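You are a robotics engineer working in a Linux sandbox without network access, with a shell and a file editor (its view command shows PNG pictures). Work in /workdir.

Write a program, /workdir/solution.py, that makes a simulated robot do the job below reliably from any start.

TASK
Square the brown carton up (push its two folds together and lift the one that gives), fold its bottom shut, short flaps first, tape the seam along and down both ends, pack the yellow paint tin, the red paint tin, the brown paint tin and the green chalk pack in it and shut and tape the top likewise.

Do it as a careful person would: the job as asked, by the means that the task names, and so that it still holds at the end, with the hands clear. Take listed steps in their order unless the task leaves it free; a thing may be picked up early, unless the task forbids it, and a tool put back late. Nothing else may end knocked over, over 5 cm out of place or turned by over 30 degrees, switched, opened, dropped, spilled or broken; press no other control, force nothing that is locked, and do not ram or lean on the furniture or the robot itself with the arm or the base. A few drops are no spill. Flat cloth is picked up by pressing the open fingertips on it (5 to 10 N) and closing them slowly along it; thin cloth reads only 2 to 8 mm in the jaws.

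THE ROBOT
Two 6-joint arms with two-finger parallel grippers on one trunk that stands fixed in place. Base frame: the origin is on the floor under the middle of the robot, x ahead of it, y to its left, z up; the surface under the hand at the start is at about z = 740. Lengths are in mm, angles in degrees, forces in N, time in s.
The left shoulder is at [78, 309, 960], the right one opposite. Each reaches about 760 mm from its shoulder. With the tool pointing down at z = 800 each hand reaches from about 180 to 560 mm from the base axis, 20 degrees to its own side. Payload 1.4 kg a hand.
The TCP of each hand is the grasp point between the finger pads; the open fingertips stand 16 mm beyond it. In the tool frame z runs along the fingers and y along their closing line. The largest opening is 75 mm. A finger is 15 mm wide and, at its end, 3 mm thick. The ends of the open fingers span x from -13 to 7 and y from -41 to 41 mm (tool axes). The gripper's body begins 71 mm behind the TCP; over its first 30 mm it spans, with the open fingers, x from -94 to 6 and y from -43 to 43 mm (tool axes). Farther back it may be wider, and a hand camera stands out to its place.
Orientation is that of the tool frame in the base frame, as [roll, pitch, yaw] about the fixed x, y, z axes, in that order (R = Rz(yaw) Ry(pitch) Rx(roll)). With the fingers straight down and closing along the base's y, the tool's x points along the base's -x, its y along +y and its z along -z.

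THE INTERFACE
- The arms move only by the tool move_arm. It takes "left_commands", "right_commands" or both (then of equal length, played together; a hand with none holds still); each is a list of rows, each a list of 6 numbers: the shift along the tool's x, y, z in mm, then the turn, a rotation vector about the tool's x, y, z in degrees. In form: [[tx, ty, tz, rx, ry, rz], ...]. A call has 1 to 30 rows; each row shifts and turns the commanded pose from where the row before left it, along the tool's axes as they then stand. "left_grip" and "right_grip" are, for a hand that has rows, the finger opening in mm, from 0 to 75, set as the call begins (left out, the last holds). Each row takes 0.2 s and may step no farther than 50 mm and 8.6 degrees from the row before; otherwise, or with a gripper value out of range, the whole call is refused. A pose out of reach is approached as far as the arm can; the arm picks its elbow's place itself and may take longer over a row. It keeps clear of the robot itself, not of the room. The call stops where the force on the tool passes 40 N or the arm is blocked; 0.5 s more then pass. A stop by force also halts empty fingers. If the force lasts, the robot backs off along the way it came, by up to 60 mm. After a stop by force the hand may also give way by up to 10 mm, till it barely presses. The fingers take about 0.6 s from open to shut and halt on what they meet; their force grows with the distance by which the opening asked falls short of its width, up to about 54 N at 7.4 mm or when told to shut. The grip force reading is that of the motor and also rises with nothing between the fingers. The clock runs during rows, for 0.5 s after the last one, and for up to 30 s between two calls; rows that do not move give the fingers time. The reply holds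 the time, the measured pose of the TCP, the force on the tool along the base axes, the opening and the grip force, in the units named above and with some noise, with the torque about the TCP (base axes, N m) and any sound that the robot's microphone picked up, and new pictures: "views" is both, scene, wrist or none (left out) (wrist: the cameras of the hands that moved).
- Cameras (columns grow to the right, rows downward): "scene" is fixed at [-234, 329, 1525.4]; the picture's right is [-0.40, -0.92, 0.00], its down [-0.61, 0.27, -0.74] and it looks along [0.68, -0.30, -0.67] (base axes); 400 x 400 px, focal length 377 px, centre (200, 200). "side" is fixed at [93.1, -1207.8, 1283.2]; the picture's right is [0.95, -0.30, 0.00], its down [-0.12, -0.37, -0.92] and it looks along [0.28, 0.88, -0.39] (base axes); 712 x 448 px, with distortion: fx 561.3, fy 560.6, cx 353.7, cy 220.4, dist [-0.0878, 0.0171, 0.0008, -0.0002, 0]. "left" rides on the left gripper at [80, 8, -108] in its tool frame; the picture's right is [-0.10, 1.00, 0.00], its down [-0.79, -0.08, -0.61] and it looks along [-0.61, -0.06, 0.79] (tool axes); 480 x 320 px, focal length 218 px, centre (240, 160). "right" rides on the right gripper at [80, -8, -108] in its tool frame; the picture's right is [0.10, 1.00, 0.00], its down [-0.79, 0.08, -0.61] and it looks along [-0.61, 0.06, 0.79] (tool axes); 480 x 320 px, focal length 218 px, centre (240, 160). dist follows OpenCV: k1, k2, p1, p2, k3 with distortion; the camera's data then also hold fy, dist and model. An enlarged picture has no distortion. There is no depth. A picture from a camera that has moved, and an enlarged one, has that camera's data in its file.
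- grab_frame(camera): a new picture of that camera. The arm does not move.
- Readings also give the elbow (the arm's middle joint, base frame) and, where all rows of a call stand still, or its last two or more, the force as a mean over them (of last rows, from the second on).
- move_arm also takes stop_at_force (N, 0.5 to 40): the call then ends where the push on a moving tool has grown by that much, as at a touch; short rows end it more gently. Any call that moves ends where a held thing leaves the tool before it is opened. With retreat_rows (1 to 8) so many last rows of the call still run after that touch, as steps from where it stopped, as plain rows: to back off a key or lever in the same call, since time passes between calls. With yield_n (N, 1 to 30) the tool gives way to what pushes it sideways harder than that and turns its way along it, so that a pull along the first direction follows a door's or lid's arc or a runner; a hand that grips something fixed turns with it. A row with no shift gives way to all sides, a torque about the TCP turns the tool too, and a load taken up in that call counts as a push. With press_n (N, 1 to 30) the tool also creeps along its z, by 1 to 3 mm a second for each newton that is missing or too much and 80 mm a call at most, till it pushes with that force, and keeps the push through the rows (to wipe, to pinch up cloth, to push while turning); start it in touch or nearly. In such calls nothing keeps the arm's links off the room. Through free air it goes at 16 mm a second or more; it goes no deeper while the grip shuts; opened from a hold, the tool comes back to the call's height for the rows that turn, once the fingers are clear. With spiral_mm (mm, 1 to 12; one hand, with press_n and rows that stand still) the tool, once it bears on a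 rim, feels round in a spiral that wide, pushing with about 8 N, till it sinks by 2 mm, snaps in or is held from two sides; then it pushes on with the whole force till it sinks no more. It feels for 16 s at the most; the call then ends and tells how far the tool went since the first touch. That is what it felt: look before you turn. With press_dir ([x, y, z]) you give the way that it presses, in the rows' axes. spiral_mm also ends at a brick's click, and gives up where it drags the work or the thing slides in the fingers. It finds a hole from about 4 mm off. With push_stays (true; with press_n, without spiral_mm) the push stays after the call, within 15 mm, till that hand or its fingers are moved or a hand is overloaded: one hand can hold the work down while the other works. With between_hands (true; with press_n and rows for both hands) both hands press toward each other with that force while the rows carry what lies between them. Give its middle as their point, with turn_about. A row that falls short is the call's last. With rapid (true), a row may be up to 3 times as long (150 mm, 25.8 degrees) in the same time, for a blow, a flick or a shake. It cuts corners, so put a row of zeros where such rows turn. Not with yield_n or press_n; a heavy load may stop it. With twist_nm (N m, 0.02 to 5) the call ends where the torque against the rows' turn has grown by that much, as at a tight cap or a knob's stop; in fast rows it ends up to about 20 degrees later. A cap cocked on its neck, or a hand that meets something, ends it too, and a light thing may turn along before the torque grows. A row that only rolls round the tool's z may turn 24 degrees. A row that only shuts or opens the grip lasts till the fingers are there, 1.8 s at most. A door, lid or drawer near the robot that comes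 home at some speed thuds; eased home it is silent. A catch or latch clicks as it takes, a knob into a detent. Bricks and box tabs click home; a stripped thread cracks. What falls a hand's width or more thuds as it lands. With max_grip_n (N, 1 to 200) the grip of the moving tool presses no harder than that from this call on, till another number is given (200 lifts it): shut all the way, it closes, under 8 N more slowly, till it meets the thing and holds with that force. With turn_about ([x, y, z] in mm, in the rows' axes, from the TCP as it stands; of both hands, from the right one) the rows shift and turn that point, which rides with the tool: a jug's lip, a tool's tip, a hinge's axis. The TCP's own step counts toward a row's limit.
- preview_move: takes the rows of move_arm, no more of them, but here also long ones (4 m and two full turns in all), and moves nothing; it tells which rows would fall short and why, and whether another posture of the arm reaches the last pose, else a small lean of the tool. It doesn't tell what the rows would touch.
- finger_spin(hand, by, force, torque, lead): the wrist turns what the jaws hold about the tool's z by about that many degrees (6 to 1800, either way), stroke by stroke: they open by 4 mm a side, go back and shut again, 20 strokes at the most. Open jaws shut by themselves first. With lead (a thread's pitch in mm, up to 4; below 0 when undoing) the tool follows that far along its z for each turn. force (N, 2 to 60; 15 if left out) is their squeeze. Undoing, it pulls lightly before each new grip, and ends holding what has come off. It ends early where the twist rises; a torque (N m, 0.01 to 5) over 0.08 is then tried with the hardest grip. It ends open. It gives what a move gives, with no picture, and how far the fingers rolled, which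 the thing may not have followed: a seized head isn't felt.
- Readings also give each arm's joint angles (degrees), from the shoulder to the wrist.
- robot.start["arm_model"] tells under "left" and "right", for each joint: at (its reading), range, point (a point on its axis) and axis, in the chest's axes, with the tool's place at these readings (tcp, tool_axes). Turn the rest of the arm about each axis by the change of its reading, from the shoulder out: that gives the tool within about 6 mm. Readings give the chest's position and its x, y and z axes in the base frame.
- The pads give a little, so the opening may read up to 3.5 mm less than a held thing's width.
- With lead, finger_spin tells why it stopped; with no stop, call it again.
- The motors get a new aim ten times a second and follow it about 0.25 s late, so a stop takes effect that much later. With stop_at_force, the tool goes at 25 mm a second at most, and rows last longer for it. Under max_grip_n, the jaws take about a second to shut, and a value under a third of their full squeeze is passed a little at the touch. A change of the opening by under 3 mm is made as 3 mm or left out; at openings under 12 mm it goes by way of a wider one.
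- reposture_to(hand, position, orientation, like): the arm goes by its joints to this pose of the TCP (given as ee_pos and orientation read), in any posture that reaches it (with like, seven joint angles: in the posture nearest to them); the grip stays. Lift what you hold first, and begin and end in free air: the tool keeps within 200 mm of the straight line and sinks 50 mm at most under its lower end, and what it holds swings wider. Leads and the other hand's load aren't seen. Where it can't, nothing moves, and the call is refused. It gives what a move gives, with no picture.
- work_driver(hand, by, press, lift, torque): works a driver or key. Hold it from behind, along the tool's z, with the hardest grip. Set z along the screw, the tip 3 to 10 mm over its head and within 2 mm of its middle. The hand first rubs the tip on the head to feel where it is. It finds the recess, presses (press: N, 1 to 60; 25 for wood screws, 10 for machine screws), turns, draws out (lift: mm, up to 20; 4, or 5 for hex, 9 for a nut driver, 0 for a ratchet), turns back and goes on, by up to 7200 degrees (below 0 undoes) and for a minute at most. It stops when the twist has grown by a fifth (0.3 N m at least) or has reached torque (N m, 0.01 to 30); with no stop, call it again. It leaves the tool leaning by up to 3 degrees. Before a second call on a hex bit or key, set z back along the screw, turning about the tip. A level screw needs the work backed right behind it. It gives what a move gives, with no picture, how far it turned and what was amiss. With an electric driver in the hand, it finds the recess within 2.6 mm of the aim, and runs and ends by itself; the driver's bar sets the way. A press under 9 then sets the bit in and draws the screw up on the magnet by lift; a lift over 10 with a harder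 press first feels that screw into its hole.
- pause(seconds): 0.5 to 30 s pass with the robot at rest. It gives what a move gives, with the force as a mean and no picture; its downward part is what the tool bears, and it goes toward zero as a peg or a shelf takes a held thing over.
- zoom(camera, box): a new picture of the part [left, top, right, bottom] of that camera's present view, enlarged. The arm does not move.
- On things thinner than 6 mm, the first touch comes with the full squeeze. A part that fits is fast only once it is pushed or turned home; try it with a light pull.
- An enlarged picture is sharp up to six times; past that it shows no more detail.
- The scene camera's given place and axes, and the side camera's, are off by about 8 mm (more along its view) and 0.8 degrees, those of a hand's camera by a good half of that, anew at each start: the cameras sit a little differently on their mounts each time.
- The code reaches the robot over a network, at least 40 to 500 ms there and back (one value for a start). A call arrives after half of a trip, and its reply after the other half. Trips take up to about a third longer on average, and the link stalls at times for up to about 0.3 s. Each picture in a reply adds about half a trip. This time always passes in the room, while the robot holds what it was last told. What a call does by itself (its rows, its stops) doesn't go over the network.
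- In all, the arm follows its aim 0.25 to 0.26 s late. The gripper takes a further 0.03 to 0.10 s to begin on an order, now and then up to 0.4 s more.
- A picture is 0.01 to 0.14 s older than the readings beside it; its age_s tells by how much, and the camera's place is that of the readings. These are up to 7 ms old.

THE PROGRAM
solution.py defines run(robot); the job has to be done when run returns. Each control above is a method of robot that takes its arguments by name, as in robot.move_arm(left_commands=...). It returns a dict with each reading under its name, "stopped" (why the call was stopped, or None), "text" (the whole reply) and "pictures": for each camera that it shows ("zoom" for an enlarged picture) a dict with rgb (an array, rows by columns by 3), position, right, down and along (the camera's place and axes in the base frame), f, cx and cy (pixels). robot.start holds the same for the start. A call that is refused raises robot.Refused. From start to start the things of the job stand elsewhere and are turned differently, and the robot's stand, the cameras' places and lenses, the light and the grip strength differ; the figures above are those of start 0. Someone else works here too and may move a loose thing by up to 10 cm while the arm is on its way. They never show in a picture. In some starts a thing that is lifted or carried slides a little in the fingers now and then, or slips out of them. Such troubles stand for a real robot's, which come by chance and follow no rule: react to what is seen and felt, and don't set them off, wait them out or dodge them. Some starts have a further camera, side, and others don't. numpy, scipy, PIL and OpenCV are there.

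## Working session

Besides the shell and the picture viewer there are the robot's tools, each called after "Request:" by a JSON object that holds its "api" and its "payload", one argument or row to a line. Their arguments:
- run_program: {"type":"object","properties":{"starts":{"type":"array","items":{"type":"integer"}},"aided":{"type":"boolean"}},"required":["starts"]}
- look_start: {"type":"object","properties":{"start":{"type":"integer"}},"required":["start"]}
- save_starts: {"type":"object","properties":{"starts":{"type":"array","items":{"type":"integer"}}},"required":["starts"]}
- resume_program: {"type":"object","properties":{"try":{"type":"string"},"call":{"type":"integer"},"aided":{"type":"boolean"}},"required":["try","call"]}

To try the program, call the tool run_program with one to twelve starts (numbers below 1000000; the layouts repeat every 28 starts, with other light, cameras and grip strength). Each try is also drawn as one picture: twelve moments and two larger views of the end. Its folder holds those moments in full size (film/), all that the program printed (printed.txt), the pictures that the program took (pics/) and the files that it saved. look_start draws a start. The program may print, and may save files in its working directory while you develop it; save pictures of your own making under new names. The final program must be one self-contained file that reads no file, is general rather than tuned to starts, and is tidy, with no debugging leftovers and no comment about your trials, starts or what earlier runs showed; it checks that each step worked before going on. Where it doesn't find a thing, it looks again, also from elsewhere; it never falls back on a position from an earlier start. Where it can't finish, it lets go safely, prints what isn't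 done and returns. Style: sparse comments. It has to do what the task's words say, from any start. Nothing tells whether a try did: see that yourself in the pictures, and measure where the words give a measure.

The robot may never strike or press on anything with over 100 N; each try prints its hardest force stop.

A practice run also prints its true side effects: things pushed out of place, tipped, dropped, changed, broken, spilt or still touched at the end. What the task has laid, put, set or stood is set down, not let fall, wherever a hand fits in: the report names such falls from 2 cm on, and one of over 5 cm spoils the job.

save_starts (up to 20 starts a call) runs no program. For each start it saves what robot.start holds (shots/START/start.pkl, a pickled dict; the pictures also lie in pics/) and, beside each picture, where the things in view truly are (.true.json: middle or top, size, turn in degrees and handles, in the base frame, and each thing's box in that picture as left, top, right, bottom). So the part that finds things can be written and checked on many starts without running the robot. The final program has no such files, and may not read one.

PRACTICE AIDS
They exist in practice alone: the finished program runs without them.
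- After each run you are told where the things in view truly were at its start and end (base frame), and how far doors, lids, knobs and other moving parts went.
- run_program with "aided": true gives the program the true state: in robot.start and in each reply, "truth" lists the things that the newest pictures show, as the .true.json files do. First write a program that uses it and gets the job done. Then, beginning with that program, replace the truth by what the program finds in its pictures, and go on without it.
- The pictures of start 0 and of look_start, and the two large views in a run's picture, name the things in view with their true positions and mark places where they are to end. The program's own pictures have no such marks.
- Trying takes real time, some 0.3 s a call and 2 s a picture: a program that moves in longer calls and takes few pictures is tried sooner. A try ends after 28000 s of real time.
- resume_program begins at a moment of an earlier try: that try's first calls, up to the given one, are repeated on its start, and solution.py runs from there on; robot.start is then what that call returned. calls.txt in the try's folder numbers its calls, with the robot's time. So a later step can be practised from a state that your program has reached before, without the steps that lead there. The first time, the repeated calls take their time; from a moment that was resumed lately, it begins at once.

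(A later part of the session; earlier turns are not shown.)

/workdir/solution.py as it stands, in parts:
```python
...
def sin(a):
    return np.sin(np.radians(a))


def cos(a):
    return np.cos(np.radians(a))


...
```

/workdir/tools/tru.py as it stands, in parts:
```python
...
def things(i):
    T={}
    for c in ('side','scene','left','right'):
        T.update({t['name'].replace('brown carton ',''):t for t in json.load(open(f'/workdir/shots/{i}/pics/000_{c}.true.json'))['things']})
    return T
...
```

```bash
cd /workdir; for f in f6 f11 g1 g2 g3 g4 g5 g6 h1 h2 h3 h4 h5 i1 i2 i3 i4 j1 dev; do echo "#### $f"; cat dev/$f.py; done; cat tools/b.sh tools/v.sh tools/data.py; ls tools
```

```text
#### f6
def run(robot):
    b=Dev(robot)
    C=Pose((420,-60,TABLE),Rz(-90)); U=C.R
    ci=lambda p: C.inverse()(p)
    EDGE=V(0,3,16)
    def L(u,z,F=0,N=0,lean=30): return place(C(u,0,z),Rx(-lean)@DOWN).pushing(U@V(F,0,-N))
    def R(u,z,F=0,N=0,lean=30): return place(C(u,0,z),Rx(lean)@DOWN,EDGE).pushing(U@V(-F,0,-N))
    b.move(L(-112,100),R(255,100),left_grip=0,right_grip=0)
    b.move([L(-112,12),L(-106,2,0,8)],[R(252,12),R(252,0,0,4)],step=15)
    zt=ci(b.right.pose(EDGE))[2]-3
    b.move(right=[R(252,zt+11.5),R(244,zt+11.5)],step=6); b.settle('right')
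    b.move(right=R(234,zt+11.5,4),step=3,say=1)
    b.move(L(-106,2,21,8),R(234,zt+11.5,21),say=1)
    u0=ci(b.right.pose(EDGE))[0]+7; z0=zt+11.5-5
    print('u0',u0)
    def arc(th,scale=1,out=0):
        H=np.interp(th,[0,12,25,40,60,95,105,120,145],[21,21,14,9,6,4.5,3.2,2,1])*scale
        N=np.interp(th,[0,12,25,40,60,95,105,120,145],[0,1.8,2.6,2.7,2.8,3.5,6,6,4.5])*scale
        return R(u0-140+140*cos(th)-H/3+out,z0+140*sin(th),H,N)
    cur=2
    for th in (12,40,70,95,105,120,135,145):
        ths=np.linspace(cur,th,int((th-cur)/4)+2)[1:]; cur=th
        if th==120: b.move([L(-130,10,lean=50),L(-200,60,lean=45),L(-250,160,lean=30)],tr=1)
        b.move([L(-106,2,np.interp(t,[12,40,95,105],[21,9,4,0]),np.interp(t,[12,60],[8,3]),np.interp(t,[40,100],[30,48])) for t in ths] if th<=105 else None,[arc(t) for t in ths],step=12,say=1)
        b.truth(); print('   fold',ci(b.right.pose(EDGE)))
        if th in (70,120,145): b.zoom('side',b.right.pose.p,150)
    b.move(right=[arc(t,max(0,(t-100)/45),max(0,100-t)) for t in range(140,74,-5)],tr=1)
    b.move(right=b.right.aim.moved(0,-40,60),tr=1)
#### f11
def grasp(along,beta,bend,depth=54):
    n,t=V(0,0,1),V(1,0,0); d=V(0,-1,0)*cos(bend)+n*sin(bend); y=n*cos(bend)+V(0,1,0)*sin(bend)
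    z=-(d*cos(beta)+t*sin(beta))
    return Pose(n*71.7+V(0,-50.5,0)+d*depth+t*along,np.c_[np.cross(y,z),y,z])
def run(robot):
    b=Dev(robot,('025_start6',35))
    B=b.carton(); B=Pose(B.p+B.R@V(0,0,0),Rz(atan(B.R[1,0],B.R[0,0]))); b.blocks['box']=Block(B,104,122,74)
    G=lambda bend: grasp(-50,-45,bend)
    g=B@G(28); g=g.moved(0,0,-22)
    b.travel('left',g@Pose((0,0,-55)),70,say=1)
    b.move(left=g,step=12,say=1,tr=1); b.zoom('scene',g.p,200)
    b.move(left=[g.moved(0,0,10)]*3,left_grip=0,say=1,tr=1); b.zoom('scene',g.p,200)
    def at(ph):
        z=740+73.5*cos(ph)+121.5*sin(ph)+np.interp(ph,[0,20,90],[0,20,30])
        return Pose((np.interp(ph,[0,90],[B.p[0],430]),np.interp(ph,[0,90],[B.p[1],-110]),z),Rz(np.interp(ph,[0,90],[-91,-65]))@Rx(-ph)),np.interp(ph,[0,30,90],[25,8,7])
    for p0,p1 in ((0,30),(30,60),(60,90)):
        W=[at(p) for p in np.linspace(p0,p1,7)[1:]]
        b.move([w@G(m) for w,m in W],say=1); c=b.carton(True); w=W[-1][0]; print(c.p-w.p,rotvec(w.R.T@c.R))
    w=w.moved(0,0,-30)
    b.move([w@G(7),w@G(0)],step=8,swing=3,say=1); c=b.carton(True); print(c.p-w.p,rotvec(w.R.T@c.R))
    b.move(left=[w@G(0)]*2,left_grip=40); b.move(left=w@G(0)@Pose((0,0,-60)),say=1);  c=b.carton(True); print(c.p-w.p,rotvec(w.R.T@c.R))
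#### g1
def run(robot):
    b=Dev(robot,('036_start6',61))
    W=upper(b); yaw=atan(W.R[1,0],W.R[0,0]); b.blocks['box']=Block(W.moved(0,0,-50),108,80,122)
    def tip(s,a,r,out=0,F=0):
        d=V(-s*sin(a),0,cos(a)); n=V(s*cos(a),0,sin(a))
        p=V(s*98,0,-3.5)+d*r+n*(8+out)
        return place(W(p),hand(yaw if s<0 else yaw+168,30),V(-3,0,16)).pushing(-F*W.R@n)
    b.travel('right',tip(1,0,58,30),0); b.travel('left',tip(-1,0,58,30),0); b.settle('left','right')
    b.zoom('side',W.p,250)
    def go(As,**k):
        f=lambda s:[tip(s,a,np.interp(a,[0,90,140],[58,52,48]),0,min(a,50)*4/55) for a in As]
        b.move(f(-1),f(1),step=12,say=1,**k); upper(b)
    go([0]); go([10,20,30]); b.zoom('side',W.p,250); go([40,50,60]); go([70,80,90]); b.zoom('side',W.p,250)
    go([100,110,120]); go([130,140]); b.zoom('side',W.p,250); go([150])
    f=lambda s:[tip(s,a,48) for a in (135,120,100,80)]+[tip(s,70,48).moved(0,0,80)]
    b.move(f(-1),f(1),step=12,say=1); upper(b); b.zoom('side',W.p,250);  b.zoom('scene',W.p,250)
#### g2
def run(robot):
    b=Dev(robot,('036_start6',55))
    W=upper(b); yaw=atan(W.R[1,0],W.R[0,0]); b.blocks['box']=Block(W.moved(0,0,-50),108,80,122)
    def tip(s,a,out=0,F=0):
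        r=np.interp(a,[0,90,140],[58,52,48])
        d=V(-s*sin(a),0,cos(a)); n=V(s*cos(a),0,sin(a))
        p=V(s*100+np.interp(a,[0,30],[12,0]),np.interp(a,[0,40,90],[48,40,5]),-3.5)+d*r+n*(8+out)
        return place(W(p),hand(yaw+np.interp(a,[0,40,90],[125,135,165]),np.interp(a,[0,90],[38,30])),V(-3,0,16)).pushing(-F*W.R@n)
    b.travel('right',tip(1,0,30),0); b.settle('right')
    b.zoom('side',W.p,250)
    def go(As,**k):
        b.move(right=[tip(1,a,0,min(a,50)*4/55) for a in As],step=12,say=1,**k); upper(b)
    go([0]); go([10,20,30]); b.zoom('side',W.p,250); go([40,50,60]); go([70,80,90]); b.zoom('side',W.p,250)
    go([100,110,120]); go([130,140]); b.zoom('side',W.p,250); go([150])
    b.move(right=[tip(1,a) for a in (135,120,100,80)]+[tip(1,70).moved(0,0,80)],step=12,say=1); upper(b); b.zoom('side',W.p,250);  b.zoom('scene',W.p,250)
#### g3
def run(robot):
    b=Dev(robot,('046_start6',339))
    W=upper(b); block(b,W); yaw=yawof(W)
    G=lambda a: W@pinch(1,-76,-62,1,a)
    b.travel('left',G(0)@Pose((0,0,-50))if 0 else G(0).moved(0,0,45),60); b.move(left=G(0),step=15); b.move(left=[G(0)]*3,left_grip=0,say=1,tr=1)
    b.move(left=[G(a) for a in (15,30,45)],step=10,swing=4,say=1); upper(b); b.zoom('side',W.p,250)
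    b.blocks['box']=Block(W.moved(0,0,-50),100,74,122)
    tip=push_flap(b,'right',hinge(W,'front'),25,lambda a: hand(yaw+135,38),0,92,4,'left',(58,52,50)); b.zoom('side',W.p,250)
    b.move(left=G(65),step=10,swing=4,say=1); upper(b); b.zoom('side',W.p,250)
    b.move(left=G(38),step=10,swing=4)
    b.move(left=[b.left.aim]*2,left_grip=14); b.move(left=b.left.aim@Pose((0,0,-50)),tr=1)
    tl=push_flap(b,'left',hinge(W,'back'),40,lambda a: hand(yaw+25,45),35,92,3,None,(55,50,50)); b.zoom('side',W.p,250)
    b.move([tl(70),tl(50),tl(45,20),tl(45,20).moved(0,0,50)],[tip(70),tip(50),tip(45,20),tip(45,20).moved(0,0,50)],step=15); W=upper(b);  b.zoom('side',W.p,250)
#### g4
def run(robot):
    b=Dev(robot,('048_start6',350))
    W=upper(b); block(b,W)
    roll_flap(b,W,1,-83,80,-86); W=upper(b); block(b,W)
    roll_flap(b,W,-1,-83,80,-86); W=upper(b)
#### g5
def run(robot):
    b=Dev(robot,('060_start6',498))
    W=Pose((431,-91,911.5),Rz(-26.8))
    r=Roller(b,W); r.corner(-1,range(0,91,15),58)
    for i in range(5):
        if r.step((-115.5,-13),90,58,1.5)[2]<2.5: break
    Z=lambda: b.zoom('scene',W(-100,0,-20),90)
    Z()
    for z in (-13,-23,-34,-45,-55): r.step((-115.5,z),90,58,6.5)
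    b.truth(); Z()
    for l in (52,46,40,34,28): r.step((-115.5,-55),90,l,5,False)
    Z(); b.zoom('side',W(-100,0,-20),90)
    b.move(right=r.pose((-135,-55),90,28,0),step=5); print(b.reply.get('heard')); Z();b.zoom('side',W(-100,0,-20),90)
    b.move(right=r.pose((-160,0),90,28,0),step=5); print(b.reply.get('heard')); Z()
#### g6
def run(robot):
    b=Dev(robot,('058_start6',483)); W=Pose((432,-89,911.5),Rz(-27.6))
    P=lambda z,F=0: place(W(-72,0,z),hand(yawof(W),35),V(5,0,16)).pushing(-F*UP)
    for nm,rows in (('up',[[0,0,-10,0,0,0]]*6),('back',[[10,0,-5,0,0,0]]*6),('side',[[0,10,-3,0,0,0]]*6)):
        print(nm,b.robot.preview_move(left_commands=rows)['text'])
    b.move(left=[P(4,0),P(30),P(30)@Pose((0,0,-120))]); print(b.reply['text']); print(b.reply.keys())
    L=balls('left',b.left.q,hand_balls(45)); R=balls('right',b.right.q,hand_balls(22))
    D=np.linalg.norm(L[:,None,:3]-R[None,:,:3],axis=2)-L[:,None,3]-R[None,:,3]; i,j=np.unravel_index(D.argmin(),D.shape); print(D.min(),i,j,len(L))
    b.robot.grab_frame(camera='scene'); b.robot.grab_frame(camera='side')
#### h1
def run(robot):
    b=Dev(robot,('061_start6',521))
    W=Pose((446,-104,911.5),Rz(-21))
    b.left.reset(); print(b.left.q)
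    b.move(left=[b.left.aim.moved(-3,3,12),b.left.aim.moved(-30,30,40)],step=15)
    b.blocks['box']=Block(W.moved(0,0,-85),104,76,88)
    b.travel('left',Pose((400,380,1000),hand(0,20)),0)
    G1=place(V(400,-470,769),Rz(65),NAT.p)
    b.travel('right',(G1@REV).moved(0,0,70)); put_gun(b,G1,REV)
    b.travel('right',Pose((400,-380,1000),hand(0,20)),75)
    W=upper(b); print(b.th['brown carton'])
    b.zoom('scene',W(-100,0,-30),100); b.zoom('side',W(100,0,-30),120)
#### h2
def run(robot):
    b=Dev(robot,('064_start6',540)); b.left.reset(); b.move(left=b.left.aim.moved(0,0,10),say=1)
    W=upper(b)
    two_hands(b,wayof((*W.p[:2],yawof(W),0),(420,-20,-50,0)),[(25,35,45,55),(140,160,180),(1,-1),[(0,20)]],turnby=-90)
    W=upper(b)
    two_hands(b,wayof((*W.p[:2],yawof(W),0),(470,0,-90,0)),[(25,35,45,55),(120,140,160,180),(1,-1),[(0,20)]])
    W=upper(b)
    two_hands(b,wayof((*W.p[:2],yawof(W),0),(400,0,-90,90)),[(45,55),(110,120),(1,-1),[(-25,-5)]])
#### h3
def run(robot):
    b=Dev(robot,('066_start6',586)); F=10
    for ph0,pitch,at,x1 in ((0,118,(-28,-12),410),(90,30,(-22,-28),400)):
      def P(h,B,out=0,F=0):
        g,e=astride(h,54,pitch,at,0,out=out+2)
        return (B@g).pushing(B.R[:,0]*SIDE[h]*F,e)
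      c=b.carton(True); yaw=wrap(yawof(c)+90,180)-90; B0=resting(*c.p[:2],yaw,ph0); b.blocks['box']=Block(B0@Pose((0,0,-34)),103.5,73.5,88)
      for h in SIDE: b.travel(h,P(h,B0,25),0)
      b.settle(*SIDE)
      b.move(**{h:[P(h,B0,4),P(h,B0,0,F)] for h in SIDE},step=8); z0=[a.pose.p[2] for a in b.arms.values()]
      for B in wayof((*c.p[:2],yaw,ph0),(x1,0,-90,ph0+90),15,7)[1:]:
        b.move(**{h:P(h,B,0,F) for h in SIDE},step=10,swing=4); c=b.carton(); c=c@Pose((0,0,0),Rx(90)) ; print('  ',c.p-B.p,round(atan(c.R[0,2],c.R[2,2])),round(atan(B.R[0,2],B.R[2,2])),b.left.pose.p-b.left.aim.p,b.right.pose.p-b.right.aim.p)
      b.move(**{h:[P(h,B,3),P(h,B,25)] for h in SIDE},step=8); b.zoom('scene',B0.p,200)
    b.travel('left',Pose((350,380,1000),hand(0,20)),0); b.travel('right',Pose((350,-380,1000),hand(0,20)),0); upper(b)
#### h4
def inbox(W,u,n,z,s,tau=8):
    return place(W(u,n,0)*V(1,1,0)+z*UP,Rz(yawof(W))@Ry(-np.interp(z,[880,965],[0,18]))@hand(-90*s,-tau),V(-3,0,8))
def run(robot):
    b=Dev(robot,('073_start6',662)); b.top=844.5
    W=upper(b); W=Pose((*W.p[:2],844.5),W.R); block(b,W)
    drag(b,W,Pose((400,10,844.5),Rz(-42))); b.travel('right',Pose((300,-450,980),hand(-30,10)))
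    for name,u,s in (('green chalk pack',-36,-1),('yellow paint tin',36,-1),('brown paint tin',36,1),('red paint tin',-36,1)):
        b.travel('left',Pose((330,380,980),hand(0,10)),70)
        W=upper(b); W=Pose((*W.p[:2],844.5),W.R); block(b,W); t=b.th[name]; top=t['centre'][2]+t['size'][2]/2
        c=V(*t['centre'][:2],top-2); off=9*('chalk' in name)
        if c[0]>540 or c[1]>330:
            hd=atan(c[1]-300,c[0]-60); g=place(c,hand(hd,25),V(-3,0,10))
            b.travel('left',g.moved(0,0,60),70,ignore=(name,)); b.move(left=g,step=12); b.move(left=[g]*4,left_grip=0,say=1); del b.blocks[name]
            c=V(430,280,c[2]); g2=place(c,hand(0,25),V(-3,0,10)); b.move(left=[g.moved(0,0,50),g2.moved(0,0,50),g2],step=20); b.move(left=[g2]*2,left_grip=70); b.move(left=g2.moved(0,0,60))
        hd=wrap(t['yaw']+90,180)-90 if 'chalk' in name else 0
        g=place(c,hand(hd,-8),V(-3-off,0,8))
        b.travel('left',g.moved(0,0,60),70,ignore=(name,)); b.move(left=g.moved(0,0,15)); b.settle('left'); b.move(left=g,step=8); b.move(left=[g]*4,left_grip=0,say=1)
        b.move(left=g.moved(0,0,60),step=20,rest=3); b.left.held=np.array([[-3,0,25,30.]]); b.blocks.pop(name,0)
        z=top-2+7; I=lambda n,z: inbox(W,u,s*n,z,s)
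        b.travel('left',I(25,965)); b.move(left=[I(25,925),I(41,890),I(41,z+50)],step=15); b.settle('left')
        for dz in (24,16,8,0):
            b.move(left=I(41,z+dz),step=5); print(dz,b.left.pose.p-b.left.aim.p,b.left.force,end=''); b.truth()
        b.zoom('side',W.p,200)
        b.move(left=[b.left.aim]*2,left_grip=b.left.width+8,views='wrist'); b.left.held=np.zeros((0,4))
        b.move(left=[I(41,880),I(30,945)],step=20)
    b.travel('left',Pose((330,380,980),hand(0,10)),70); upper(b); b.zoom('scene',W.p,200)
#### h5
def run(robot):
    b=Dev(robot,('073_start6',662))
    b.travel('left',Pose((300,420,1000),hand(30,20)),58)
    out=[]
    for R in (hand(0,0),hand(90,0)):
        b.travel('right',Pose((400,-330,900),R),58); b.settle('right')
        b.zoom('side',V(420,-330,1000),150); out.append(b.right.q+b.right.offset)
    pickle.dump(out,open('q.pkl','wb'))
#### i1
def up(b):
    W=upper(b); W=Pose((*W.p[:2],b.top),W.R); block(b,W); return W
def run(robot):
    b=Dev(robot,('078_start6',867)); b.top=844.5
    G=up(b).inverse()@b.left.pose; fold_short(b,'right',G,0,0,168); letgo(b,'left'); home(b); W=up(b)
    G=hold(b,'right',W); G=up(b).inverse()@b.right.pose; fold_short(b,'left',G,0,0,168); letgo(b,'right'); home(b); W=up(b)
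    drag(b,W,Pose((480,-120,844.5),Rz(-85))); home(b); W=up(b); b.zoom('scene',W.p,200)
#### i2
def run(robot):
    b=Dev(robot,('079_start6',961)); b.top=844.5
    for s in (1,-1): long_flap(b,up(b),s)
    home(b); drag(b,up(b),Pose((430,-80,844.5),Rz(-30))); home(b); up(b)
#### i3
def run(robot):
    b=Dev(robot,('084_start6',1058)); b.top=844.5
    tape(b,up(b))
    b.travel('left',Pose((330,330,1000),hand(-30,30)),60); b.travel('right',(place(V(400,-470,830),Rz(65),NAT.p)@REV))
    W=up(b); b.zoom('scene',W.p,140); b.zoom('side',W.p,140)
    b.travel('left',place(W(-230,0,40),hand(yawof(W),50)),views='wrist')
#### i4
def run(robot):
    b=Dev(robot,('082_start6',1065)); b.top=844.5
    W=Pose((460.1,5.9,844.5),Rz(-52.4)); r=Roller(b,W); Z=lambda: b.zoom('side',W(104,0,-50),70)
    Z(); print(r.at())
    r.step((115.5,-55),-90,0,2,False); print(b.reply['text']); Z()
    r.step((115.5,-55),-90,0,4,False); Z()
    r.step((115.5,-55),-90,0,6.5); Z()
    for z in (-45,-35,-25,-16,-10): r.step((115.5,z),-90,0,6.5); Z()
#### j1
import pickle
def hand(heading,tilt): return Rz(heading)@Ry(-tilt)@DOWN
def run(robot):
    b=Body(robot); robot.n=0; log=[]
    b.blocks['things']=Block(Pose((500,0,740)),400,700,70); b.blocks['far']=Block(Pose((760,0,740)),200,700,200); b.blocks['plat']=Block(Pose((20,0,860)),150,420,35)
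    T={}
    def shot(h,tag):
        r={**b.reply,**robot.grab_frame(camera=h)}; log.append((tag,h,{k:v for k,v in r.items() if k!='text'}))
        T.update({t['name'].replace('brown carton ',''):t for t in r.get('truth',[])})
    rest=lambda h: Pose((300,400*SIDE[h],1040),hand(0,10))
    for h in SIDE: b.travel(h,rest(h),75)
    shot('scene','scene')
    for h,s in SIDE.items():
        for p in (rest(h),Pose((400,280*s,1120),hand(0,28)),Pose((350,240*s,1080),hand(-10*s,18)@Rz(80*s))):
            b.travel(h,p,rest=2); shot(h,'survey')
        b.travel(h,rest(h))
    k=T['back wall']; yaw=wrap(atan(k['axis'][1],k['axis'][0])+90); C=Pose(V(*k['centre'][:2],740)-140*Rz(yaw)[:,0],Rz(yaw))
    rng=np.random.default_rng(1)
    for h,s in SIDE.items():
        arm=b.arms[h]; gap=b.gap(h); Q=[]
        while len(Q)<250:
            R=hand(rng.uniform(-100,100),rng.uniform(-20,60))@Rz(rng.uniform(-110,110)); sight=R@V(-sin(25),0,cos(25))
            if sight[2]>-0.55: continue
            cam=C(70+rng.uniform(-30,30),rng.uniform(-30,30),0)-sight*rng.uniform(240,430); q=arm.joints(place(cam,R,(80,8*s,-108)))
            if slack(q)>8 and gap(q)>30: Q.append(q)
        Q=np.array(Q); got=[arm.joints(rest(h))]
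        for _ in range(12): got.append(Q[np.min([np.linalg.norm(Q-g,axis=1) for g in got],axis=0).argmax()])
        got=got[1:]
        while got:
            q=got.pop(int(np.argmin([np.abs(g-arm.q).max() for g in got])))
            b.travel(h,arm.true(q),rest=2); shot(h,'cal')
        b.travel(h,rest(h))
    shot('scene','scene')
    pickle.dump((log,T,(C.p,yaw)),open('log.pkl','wb'))
#### dev

import pickle, os, copy
np.set_printoptions(precision=1, suppress=True, linewidth=200)
CAL6={'right':dict(offset=V(-0.34,0.21,0.34,1.38,-0.88,1.85),tool=V(2.5,-1,0),base=V(12.29,-2.78,-2.29)),
      'left':dict(offset=V(-0.4,-0.81,1.12,-1.98,0.08,-2.24),tool=V(6,1,-1),base=V(-5.69,1.11,0.51))}
class Counter:
    def __init__(s,robot,n=0): s._r=robot; s.n=n; s.start=robot.start; s.Refused=robot.Refused
    def __getattr__(s,k):
        f=getattr(s._r,k)
        def g(**kw):
            r=f(**kw); s.n+=1; return r
        return g
def dump(o):
    if isinstance(o,Pose): return ('POSE',o.p,o.R,o.wrench)
    if isinstance(o,dict): return {k:dump(v) for k,v in o.items()}
    return o
def undump(o):
    if isinstance(o,tuple) and len(o)==4 and isinstance(o[0],str) and o[0]=='POSE': return Pose(*o[1:])
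    if isinstance(o,dict): return {k:undump(v) for k,v in o.items()}
    return o
class Dev(Body):
    def __init__(s,robot,state=None,cal=CAL6):
        super().__init__(Counter(robot,state[1] if state else 0)); s.states={}; s.keep={}; s.jlog=[]; s.top=911.5
        for h,a in s.arms.items(): a.__dict__.update(cal[h]); a.reset()
        if state:
            s.states={k:v for k,v in pickle.load(open(f'/workdir/runs/{state[0]}/states.pkl','rb')).items() if k<=state[1]}
            st=undump(s.states[max(s.states)]); s.keep=st['keep']
            for h,a in s.arms.items(): a.__dict__.update(st[h])
    def send(s,commands,rest=0,say=False,tr=False,**o):
        ok=super().send(commands,rest,**o)
        s.states[s.robot.n]=dump(dict(keep=dict(s.keep),**{h:dict(a.__dict__) for h,a in s.arms.items()})); pickle.dump(s.states,open('states.pkl','wb'))
        for h in commands:
            a=s.arms[h]; w=a.__dict__.pop('worst',(99,))
            if w[0]<1: print('  LIMIT',s.robot.n,h,V(*w))
            s.jlog.append((h,a.q-a.q_aim,a.heading,a.aim.wrench))
            if say: print(' ',s.robot.n,h[0],'p',a.pose.p,'err',a.pose.p-a.aim.p,'rot',rotvec(a.pose.R@a.aim.R.T),'F',a.force,'w',a.width)
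        g=gap_between(*[balls(h,a.q,np.vstack([hand_balls(a.width),a.held])) for h,a in s.arms.items()])
        if g<15: print('  NEAR',s.robot.n,round(g))
        for l in s.reply['text'].split('\n'):
            if 'heard' in l and l!='heard: rip': print('  ',s.robot.n,l)
        pickle.dump(s.jlog,open('jlog.pkl','wb'))
        if tr: s.truth()
        return ok
    def truth(s,cams=('side',),say=True):
        s.th=getattr(s,'th',{}); o={}; s.fresh=set()
        for c in cams:
            for t in s.robot.grab_frame(camera=c).get('truth',[]):
                n=t['name'].replace('brown carton ',''); s.th[n]=t; s.fresh.add(n)
                if 'now' in t:
                    if n in('left wall','right wall'): o['th']=f"th={t['now']:.0f}"
                    elif 'flap' in n and abs(t['now'])>2.5: o[n]=''.join(w[0] for w in n.replace('back','k').split()[:2])+f"={t['now']:.0f}"
                elif n in('inside','red tape gun'): pass
                elif n in('brown carton',): o[n]=f"{n[:5]}{[int(x) for x in t.get('centre',t.get('top'))]}y{t['yaw']:.0f}t{t.get('tilt','')}"
                elif 'tin' not in n and 'chalk' not in n and 'leaflet' not in n: o[n]=str(t)
        if say: print('  T',s.robot.n,*sorted(o.values()))
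        return s.th
    def carton(s,say=False):
        t=s.truth(('side','scene'),say); g=lambda n: V(*t[n]['centre'])
        s.blocks.update({n:Block(Pose(x['centre'],Rz(x['yaw'])),*V(*x['size'])/2) for n,x in t.items() if 'tin' in n or 'chalk' in n or 'gun' in n})
        F=s.fresh; f=g('brown carton')
        if 'left wall' in F and 'right wall' in F: c=(g('right wall')+g('left wall'))/2; u=unit(g('right wall')-g('left wall')); n=unit(c-f)
        elif 'back wall' in F: c=(g('back wall')+f)/2; n=unit(g('back wall')-f); u=unit(g('right wall')-c) if 'right wall' in F else unit(c-g('left wall'))
        else:
            k='right wall' if 'right wall' in F else 'left wall'; u=Rz(t['brown carton']['yaw'])[:,0]; d=g(k)-f; u=u*np.sign(d@u)*(1 if k[0]=='r' else -1); n=unit(d-u*(d@u)); c=f+n*71.7
        n=unit(n-u*(n@u))
        return Pose(c,np.c_[u,np.cross(n,u),n])
    def zoom(s,cam,P,half):
        pic=s.robot.start['pictures'].get(cam) or pickle.load(open('/workdir/shots/6/start.pkl','rb'))['pictures'][cam]
        d=P-pic['position']; z=d@pic['along']; u=V(pic['cx']+pic['f']*(d@pic['right'])/z,pic['cy']+pic['f']*(d@pic['down'])/z)
        H,W=pic['rgb'].shape[:2]; hy=half*pic['f']/z; hx=hy*W/H
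        return s.robot.zoom(camera=cam,box=[int(max(0,u[0]-hx)),int(max(0,u[1]-hy)),int(min(W,u[0]+hx)),int(min(H,u[1]+hy))])
def upper(b,say=True):
    B=b.carton(say); s=np.sign(B.R[2,1]); yaw=atan(B.R[1,0],B.R[0,0]); yaw=wrap(yaw+70,180)-70
    W=Pose(B(0,s*50.5,0),Rz(yaw)); 
    if say: print('  W',W.p,round(yaw,1),'tilt',round(float(np.degrees(np.arccos(min(1,abs(B.R[2,1]))))),1))
    return W
def hand(heading,tilt): return Rz(heading)@Ry(-tilt)@DOWN
#!/bin/bash
cd /workdir; cat src/10_base.py dev/dev.py "$@" > solution.py; python3 -m py_compile solution.py
#!/bin/bash
# v.sh cols scale pattern... : montage from the newest run (or $D)
cd /workdir; rm -f scratch/a.png; D=${D:-$(ls -dt runs/*/|head -1)}; c=$1; s=$2; shift 2; F=(); for p in "$@"; do F+=($(eval ls $D/pics/$p.png)); done
python3 tools/mont.py scratch/a.png $c $s "${F[@]}"
import pickle,glob,sys,time
exec(open('/workdir/src/10_base.py').read())
np.set_printoptions(precision=2,suppress=True,linewidth=200)
RUNS=['087_start3']+['088_start%d'%i for i in (0,1,15,20,22)]
def load(run):
    log,T,(c,yaw)=pickle.load(open(f'/workdir/runs/{run}/log.pkl','rb')); return log,T,c,yaw
exec(open('/workdir/src/20_sight.py').read())
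def setup(run):
    log,T,c,yaw=load(run); arms={h:Arm(h,next(r for t,hh,r in log if hh==h)) for h in SIDE}; views=[]
    for tag,h,r in log:
        if h=='scene': continue
        for a in arms.values(): a.read(r)
        v=View(r['pictures'][h],arms[h]); v.tag=tag; v.raw=r['pictures'][h]['rgb']; views.append(v)
    return arms,views,T,c,yaw
def draw(views,parts,colour,reach=3,cols=4,out='/workdir/scratch/a.png',scale=1):
    ims=[]
    for v in views:
        im=cv2.resize(np.uint8(v.rgb*(0.6+0.4*v.shown[...,None])),None,fx=scale,fy=scale)
        for P,col in (parts if isinstance(parts[0],tuple) else [(parts,colour)]):
            for p in v.outline(P)[3]: cv2.circle(im,np.int32(p*scale).tolist(),1,(0,0,255),-1)
            for p in v.edges(P,col,reach)[3]: cv2.circle(im,np.int32(p*scale).tolist(),1,(255,0,255),-1)
        ims.append(im)
    ims+=[ims[0]*0]*(-len(ims)%cols)
    cv2.imwrite(out,np.vstack([np.hstack(ims[i:i+cols]) for i in range(0,len(ims),cols)])[...,::-1])
b.sh
calfit.py
calfit2.py
data.py
geo.py
mont.py
over.py
tops.py
tru.py
ut.py
v.sh
```

View /workdir/start0/pics/000_side.png

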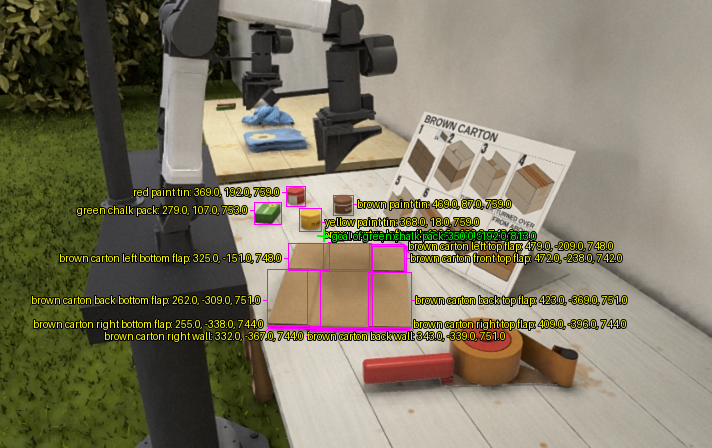

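```bash
cd /workdir; cat tools/tru.py; ls shots; python3 tools/tru.py 2>&1 | head -80; ls runs | tail -20; cat runs/088_start0/printed.txt | head -50
```

```text
import json,pickle
def things(i):
    T={}
    for c in ('side','scene','left','right'):
        T.update({t['name'].replace('brown carton ',''):t for t in json.load(open(f'/workdir/shots/{i}/pics/000_{c}.true.json'))['things']})
    return T
def shot(i): return pickle.load(open(f'/workdir/shots/{i}/start.pkl','rb'))
0
1
10
11
12
13
14
15
16
17
18
19
2
20
21
22
23
24
25
26
27
28
29
3
30
31
4
5
6
7
8
9
084_start6
085_start6
086_start0
086_start1
086_start13
086_start15
086_start17
086_start20
086_start21
086_start22
086_start25
086_start27
086_start3
086_start7
087_start3
088_start0
088_start1
088_start15
088_start20
088_start22
```

```bash
cd /workdir; cat tools/tops.py; cat tools/geo.py | head -30; python3 - <<'E'
import sys; sys.path.insert(0,'tools')
from tru import *
import numpy as np
for i in range(28):
    T=things(i)
    k=T['back wall']; yaw=np.degrees(np.arctan2(k['axis'][1],k['axis'][0]))+90
    f=lambda n: [int(x) for x in T[n]['centre'][:2]] if n in T else None
    lf=[n for n in T if 'leaflet' in n]
    print(i,'bw',f('back wall'),int((yaw+180)%360-180),'gun',f('red tape gun'),T['red tape gun']['yaw'],'Y',f('yellow paint tin'),'R',f('red paint tin'),'B',f('brown paint tin'),'G',f('green chalk pack'),T.get('green chalk pack',{}).get('yaw'),'L',[ (f(n),T[n]['yaw']) for n in lf], [n for n in T if not any(w in n for w in ('wall','flap','tin','chalk','gun','leaflet','carton','inside'))])
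E
```

```text
exec(open('/workdir/tools/ut.py').read())
ims=[];lab=[]
for s in map(int,sys.argv[2:]):
    pic=loadpic(glob.glob(f'shots/{s}/pics/*_{sys.argv[1]}.png')[0])
    im=rectify(pic,(0,0,742),(0,-1,0),(1,0,0),(-450,700),(120,820),res=3.6,grid=100); ims.append(im); lab.append(str(s))
mont(ims,'scratch/a.png',4,1,lab)
exec(open('/workdir/src/10_base.py').read())
np.set_printoptions(precision=1, suppress=True, linewidth=200)
def cloud(open_=0):
    P=[]
    o=open_/2
    for s in (1,-1):
        for xp,zp,t in ((-6,-16,3),(7,-16,3),(-6,20,13),(32,20,13),(-6,55,23),(60,42,10),(100,55,10)):
            P+= [(-xp,s*o,-zp),(-xp,s*(o+t),-zp)]
        for xp in (-6,44,94):
            for zp in (60,85): P.append((-xp,s*max(43,o+23),-zp))
    for zp in (100,145,190):
        for a in range(0,360,45): P.append((-44+30*cos(a),30*sin(a),-zp))
    for xp in (-71,-105):
        for zp in (98,132):
            for y in (-25,25): P.append((-xp,y,-zp))
    return np.array(P,float)
def armpts(side,q):
    t,p,a=chain(side,q); w=p[-1]; ax=a[4]
    out=[w+ax*k for k in (-115,-60,60)]+[p[3]+(w-p[3])*k for k in (0,.5)]+[p[2]+(p[3]-p[2])*k for k in (.5,.75)]
    return np.array(out)
def boxdist(P,B,half):
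    d=np.abs(B.inverse()(P))-half
    return np.linalg.norm(np.maximum(d,0),axis=1)+np.minimum(d.max(1),0)Traceback (most recent call last):
  File "<stdin>", line 9, in <module>
KeyError: 'red tape gun'
```

```bash
cd /workdir; python3 - <<'E'
import sys; sys.path.insert(0,'tools')
from tru import *
import numpy as np
for i in range(28):
    T=things(i)
    k=T['back wall']; yaw=np.degrees(np.arctan2(k['axis'][1],k['axis'][0]))+90
    c=np.array(k['centre'][:2])-70*np.array([np.cos(np.radians(yaw)),np.sin(np.radians(yaw))])
    f=lambda n: [int(x) for x in T[n]['centre'][:2]] if n in T else None
    lf=[n for n in T if 'leaflet' in n]
    print(i,'flat',c.astype(int),int((yaw+180)%360-180),'gun',f('red tape gun'),T.get('red tape gun',{}).get('yaw'),'Y',f('yellow paint tin'),'R',f('red paint tin'),'B',f('brown paint tin'),'G',f('green chalk pack'),T.get('green chalk pack',{}).get('yaw'),'L',[ (f(n),T[n]['yaw']) for n in lf], [n for n in T if not any(w in n for w in ('wall','flap','tin','chalk','gun','leaflet','carton','inside'))])
E
python3 tools/tops.py scene $(seq 0 27)
```

```text
0 flat [ 367 -273] -110 gun None None Y [368, 18] R [369, 192] B [469, 87] G [279, 107] -117.0 L [] []
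1 flat [ 451 -283] -16 gun [479, -561] -12.0 Y [330, 47] R [389, -61] B [468, 123] G [378, 167] 123.0 L [] []
2 flat [ 353 -144] -88 gun None None Y [592, 59] R [454, 216] B [361, 132] G [470, 106] -173.0 L [] []
3 flat [ 486 -117] -96 gun None None Y [517, 207] R [504, 114] B [593, 173] G [582, 327] -18.0 L [] []
4 flat [ 370 -230] -90 gun None None Y [412, -17] R [554, 7] B [445, 180] G [361, 83] -141.0 L [] []
5 flat [520 -21] -91 gun None None Y [366, 205] R [386, 310] B [290, 126] G [600, 218] 178.0 L [] []
6 flat [ 420 -130] -90 gun None None Y [457, 199] R [604, 130] B [474, 302] G [342, 296] -70.0 L [] []
7 flat [ 328 -242] -63 gun None None Y [468, -109] R [393, 74] B [487, -19] G [314, 137] 75.0 L [] []
8 flat [ 411 -168] -106 gun None None Y [497, 205] R [591, 226] B [416, 64] G [330, 215] 101.0 L [] []
9 flat [ 366 -209] -93 gun None None Y [633, 81] R [493, 170] B [473, 68] G [317, 46] 7.0 L [] []
10 flat [ 520 -180] -90 gun None None Y [596, 237] R [499, 28] B [413, 65] G [389, 174] -36.0 L [] []
11 flat [ 354 -230] -95 gun None None Y [477, 31] R [423, 111] B [326, 27] G [522, 198] 24.0 L [] []
12 flat [ 409 -199] -75 gun None None Y [470, 42] R [591, 39] B [303, 66] G [304, 265] -140.0 L [] []
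13 flat [ 395 -270] -96 gun None None Y [542, 79] R [265, 135] B [444, 207] G [273, -32] -69.0 L [] []
14 flat [ 471 -139] -68 gun None None Y [555, 319] R [398, 211] B [506, 186] G [656, 103] 73.0 L [] []
15 flat [ 502 -165] -106 gun None None Y [654, 166] R [504, 137] B [751, 244] G [408, 116] 134.0 L [] []
16 flat [ 526 -249] -76 gun None None Y [616, 27] R [412, -1] B [636, 148] G [424, 99] 3.0 L [] []
17 flat [ 313 -191] -77 gun None None Y [255, 219] R [466, 113] B [476, 261] G [320, 54] -169.0 L [([733, -201], -96.0)] []
18 flat [ 337 -202] -94 gun None None Y [515, 28] R [524, 180] B [359, 157] G [254, 94] 123.0 L [] []
19 flat [ 502 -116] -87 gun None None Y [579, 183] R [663, 174] B [476, 119] G [417, 236] -93.0 L [] []
20 flat [498 -98] 9 gun None None Y [593, 124] R [365, 180] B [584, 248] G [308, 79] -107.0 L [] []
21 flat [ 511 -189] -53 gun [579, -447] 5.0 Y [691, 28] R [446, 88] B [544, 158] G [543, 246] -28.0 L [] []
22 flat [ 432 -156] -88 gun None None Y [446, 144] R [575, 233] B [301, 122] G [640, 99] -87.0 L [] []
23 flat [ 507 -209] -37 gun None None Y [502, 21] R [367, 17] B [456, 95] G [573, 146] -127.0 L [] []
24 flat [ 442 -233] -63 gun None None Y [373, 165] R [485, 96] B [391, 65] G [667, 80] 6.0 L [] []
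25 flat [ 447 -111] -90 gun None None Y [543, 288] R [284, 329] B [351, 206] G [421, 353] -150.0 L [] []
26 flat [ 394 -153] -95 gun None None Y [597, 287] R [446, 190] B [513, 114] G [359, 308] 71.0 L [] []
27 flat [ 480 -238] -65 gun None None Y [460, 284] R [390, -5] B [444, 182] G [536, 22] -137.0 L [] []
```

View /workdir/scratch/a.png

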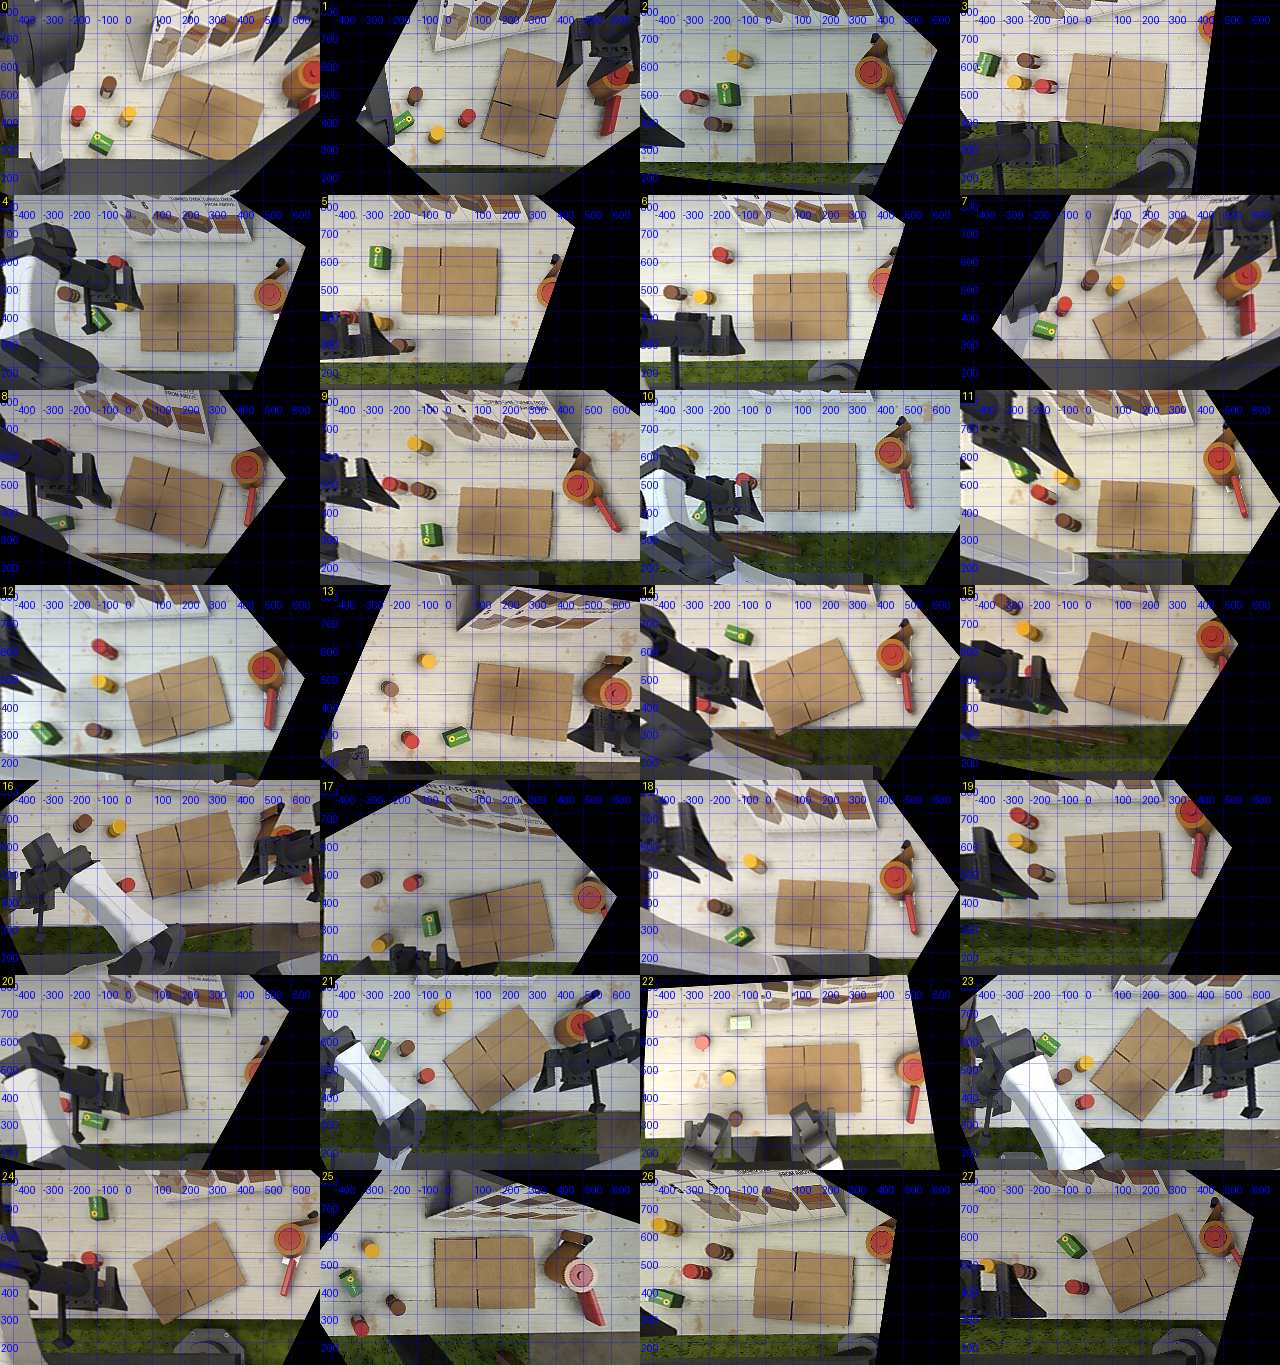

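```bash
cd /workdir; python3 - <<'E'
import sys; sys.path.insert(0,'tools')
from tru import *
S={}
for i in range(32):
    for n,t in things(i).items():
        if 'size' in t: S.setdefault(n,set()).add(tuple(t['size']))
for n,s in S.items(): print(n,list(s)[:4],len(s))
print(things(6)['brown carton'],things(6)['back wall'],things(6)['back top flap'])
E
grep -n "side effects\|pushed\|dropped" -A6 runs/078_start6/*.txt | head -30; ls runs/088_start0
```

```text
yellow paint tin [(50.0, 50.0, 38.0)] 1
inside [(188.0, 128.0)] 1
red paint tin [(50.0, 50.0, 38.0)] 1
brown paint tin [(50.0, 50.0, 38.0)] 1
green chalk pack [(75.0, 45.0, 26.0)] 1
brown carton [(200.0, 101.0, 4.0)] 1
red tape gun [(307.0, 125.0, 58.0)] 1
carton leaflet [(420.0, 193.0, 265.0)] 1
folded painting shirt [(189.0, 229.0, 21.0)] 1
{'name': 'brown carton', 'centre': [420.0, -60.0, 742.0], 'size': [200.0, 101.0, 4.0], 'yaw': -90.0, 'tilt': 0, 'foot_top_z': [740.0, 743.0]} {'name': 'brown carton back wall', 'centre': [420.0, -200.0, 751.0], 'moves': 'turns', 'axis': [-1.0, 0.0, 0.0], 'pivot': [420.0, -300.0, 749.0], 'now': 178.0, 'shut_open': [90.0, 0.0], 'box': [78, 123, 208, 179]} {'name': 'brown carton back top flap', 'centre': [506.0, -200.0, 751.0], 'handles': [[534.0, -200.0, 751.0]], 'moves': 'turns', 'axis': [0.0, 1.0, 0.0], 'pivot': [471.0, -200.0, 751.0], 'now': 0.0, 'shut_open': [90.0, 0.0], 'box': [102, 173, 207, 204]}
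calls.txt
film
film.png
log.pkl
pics
printed.txt
solution.py
```

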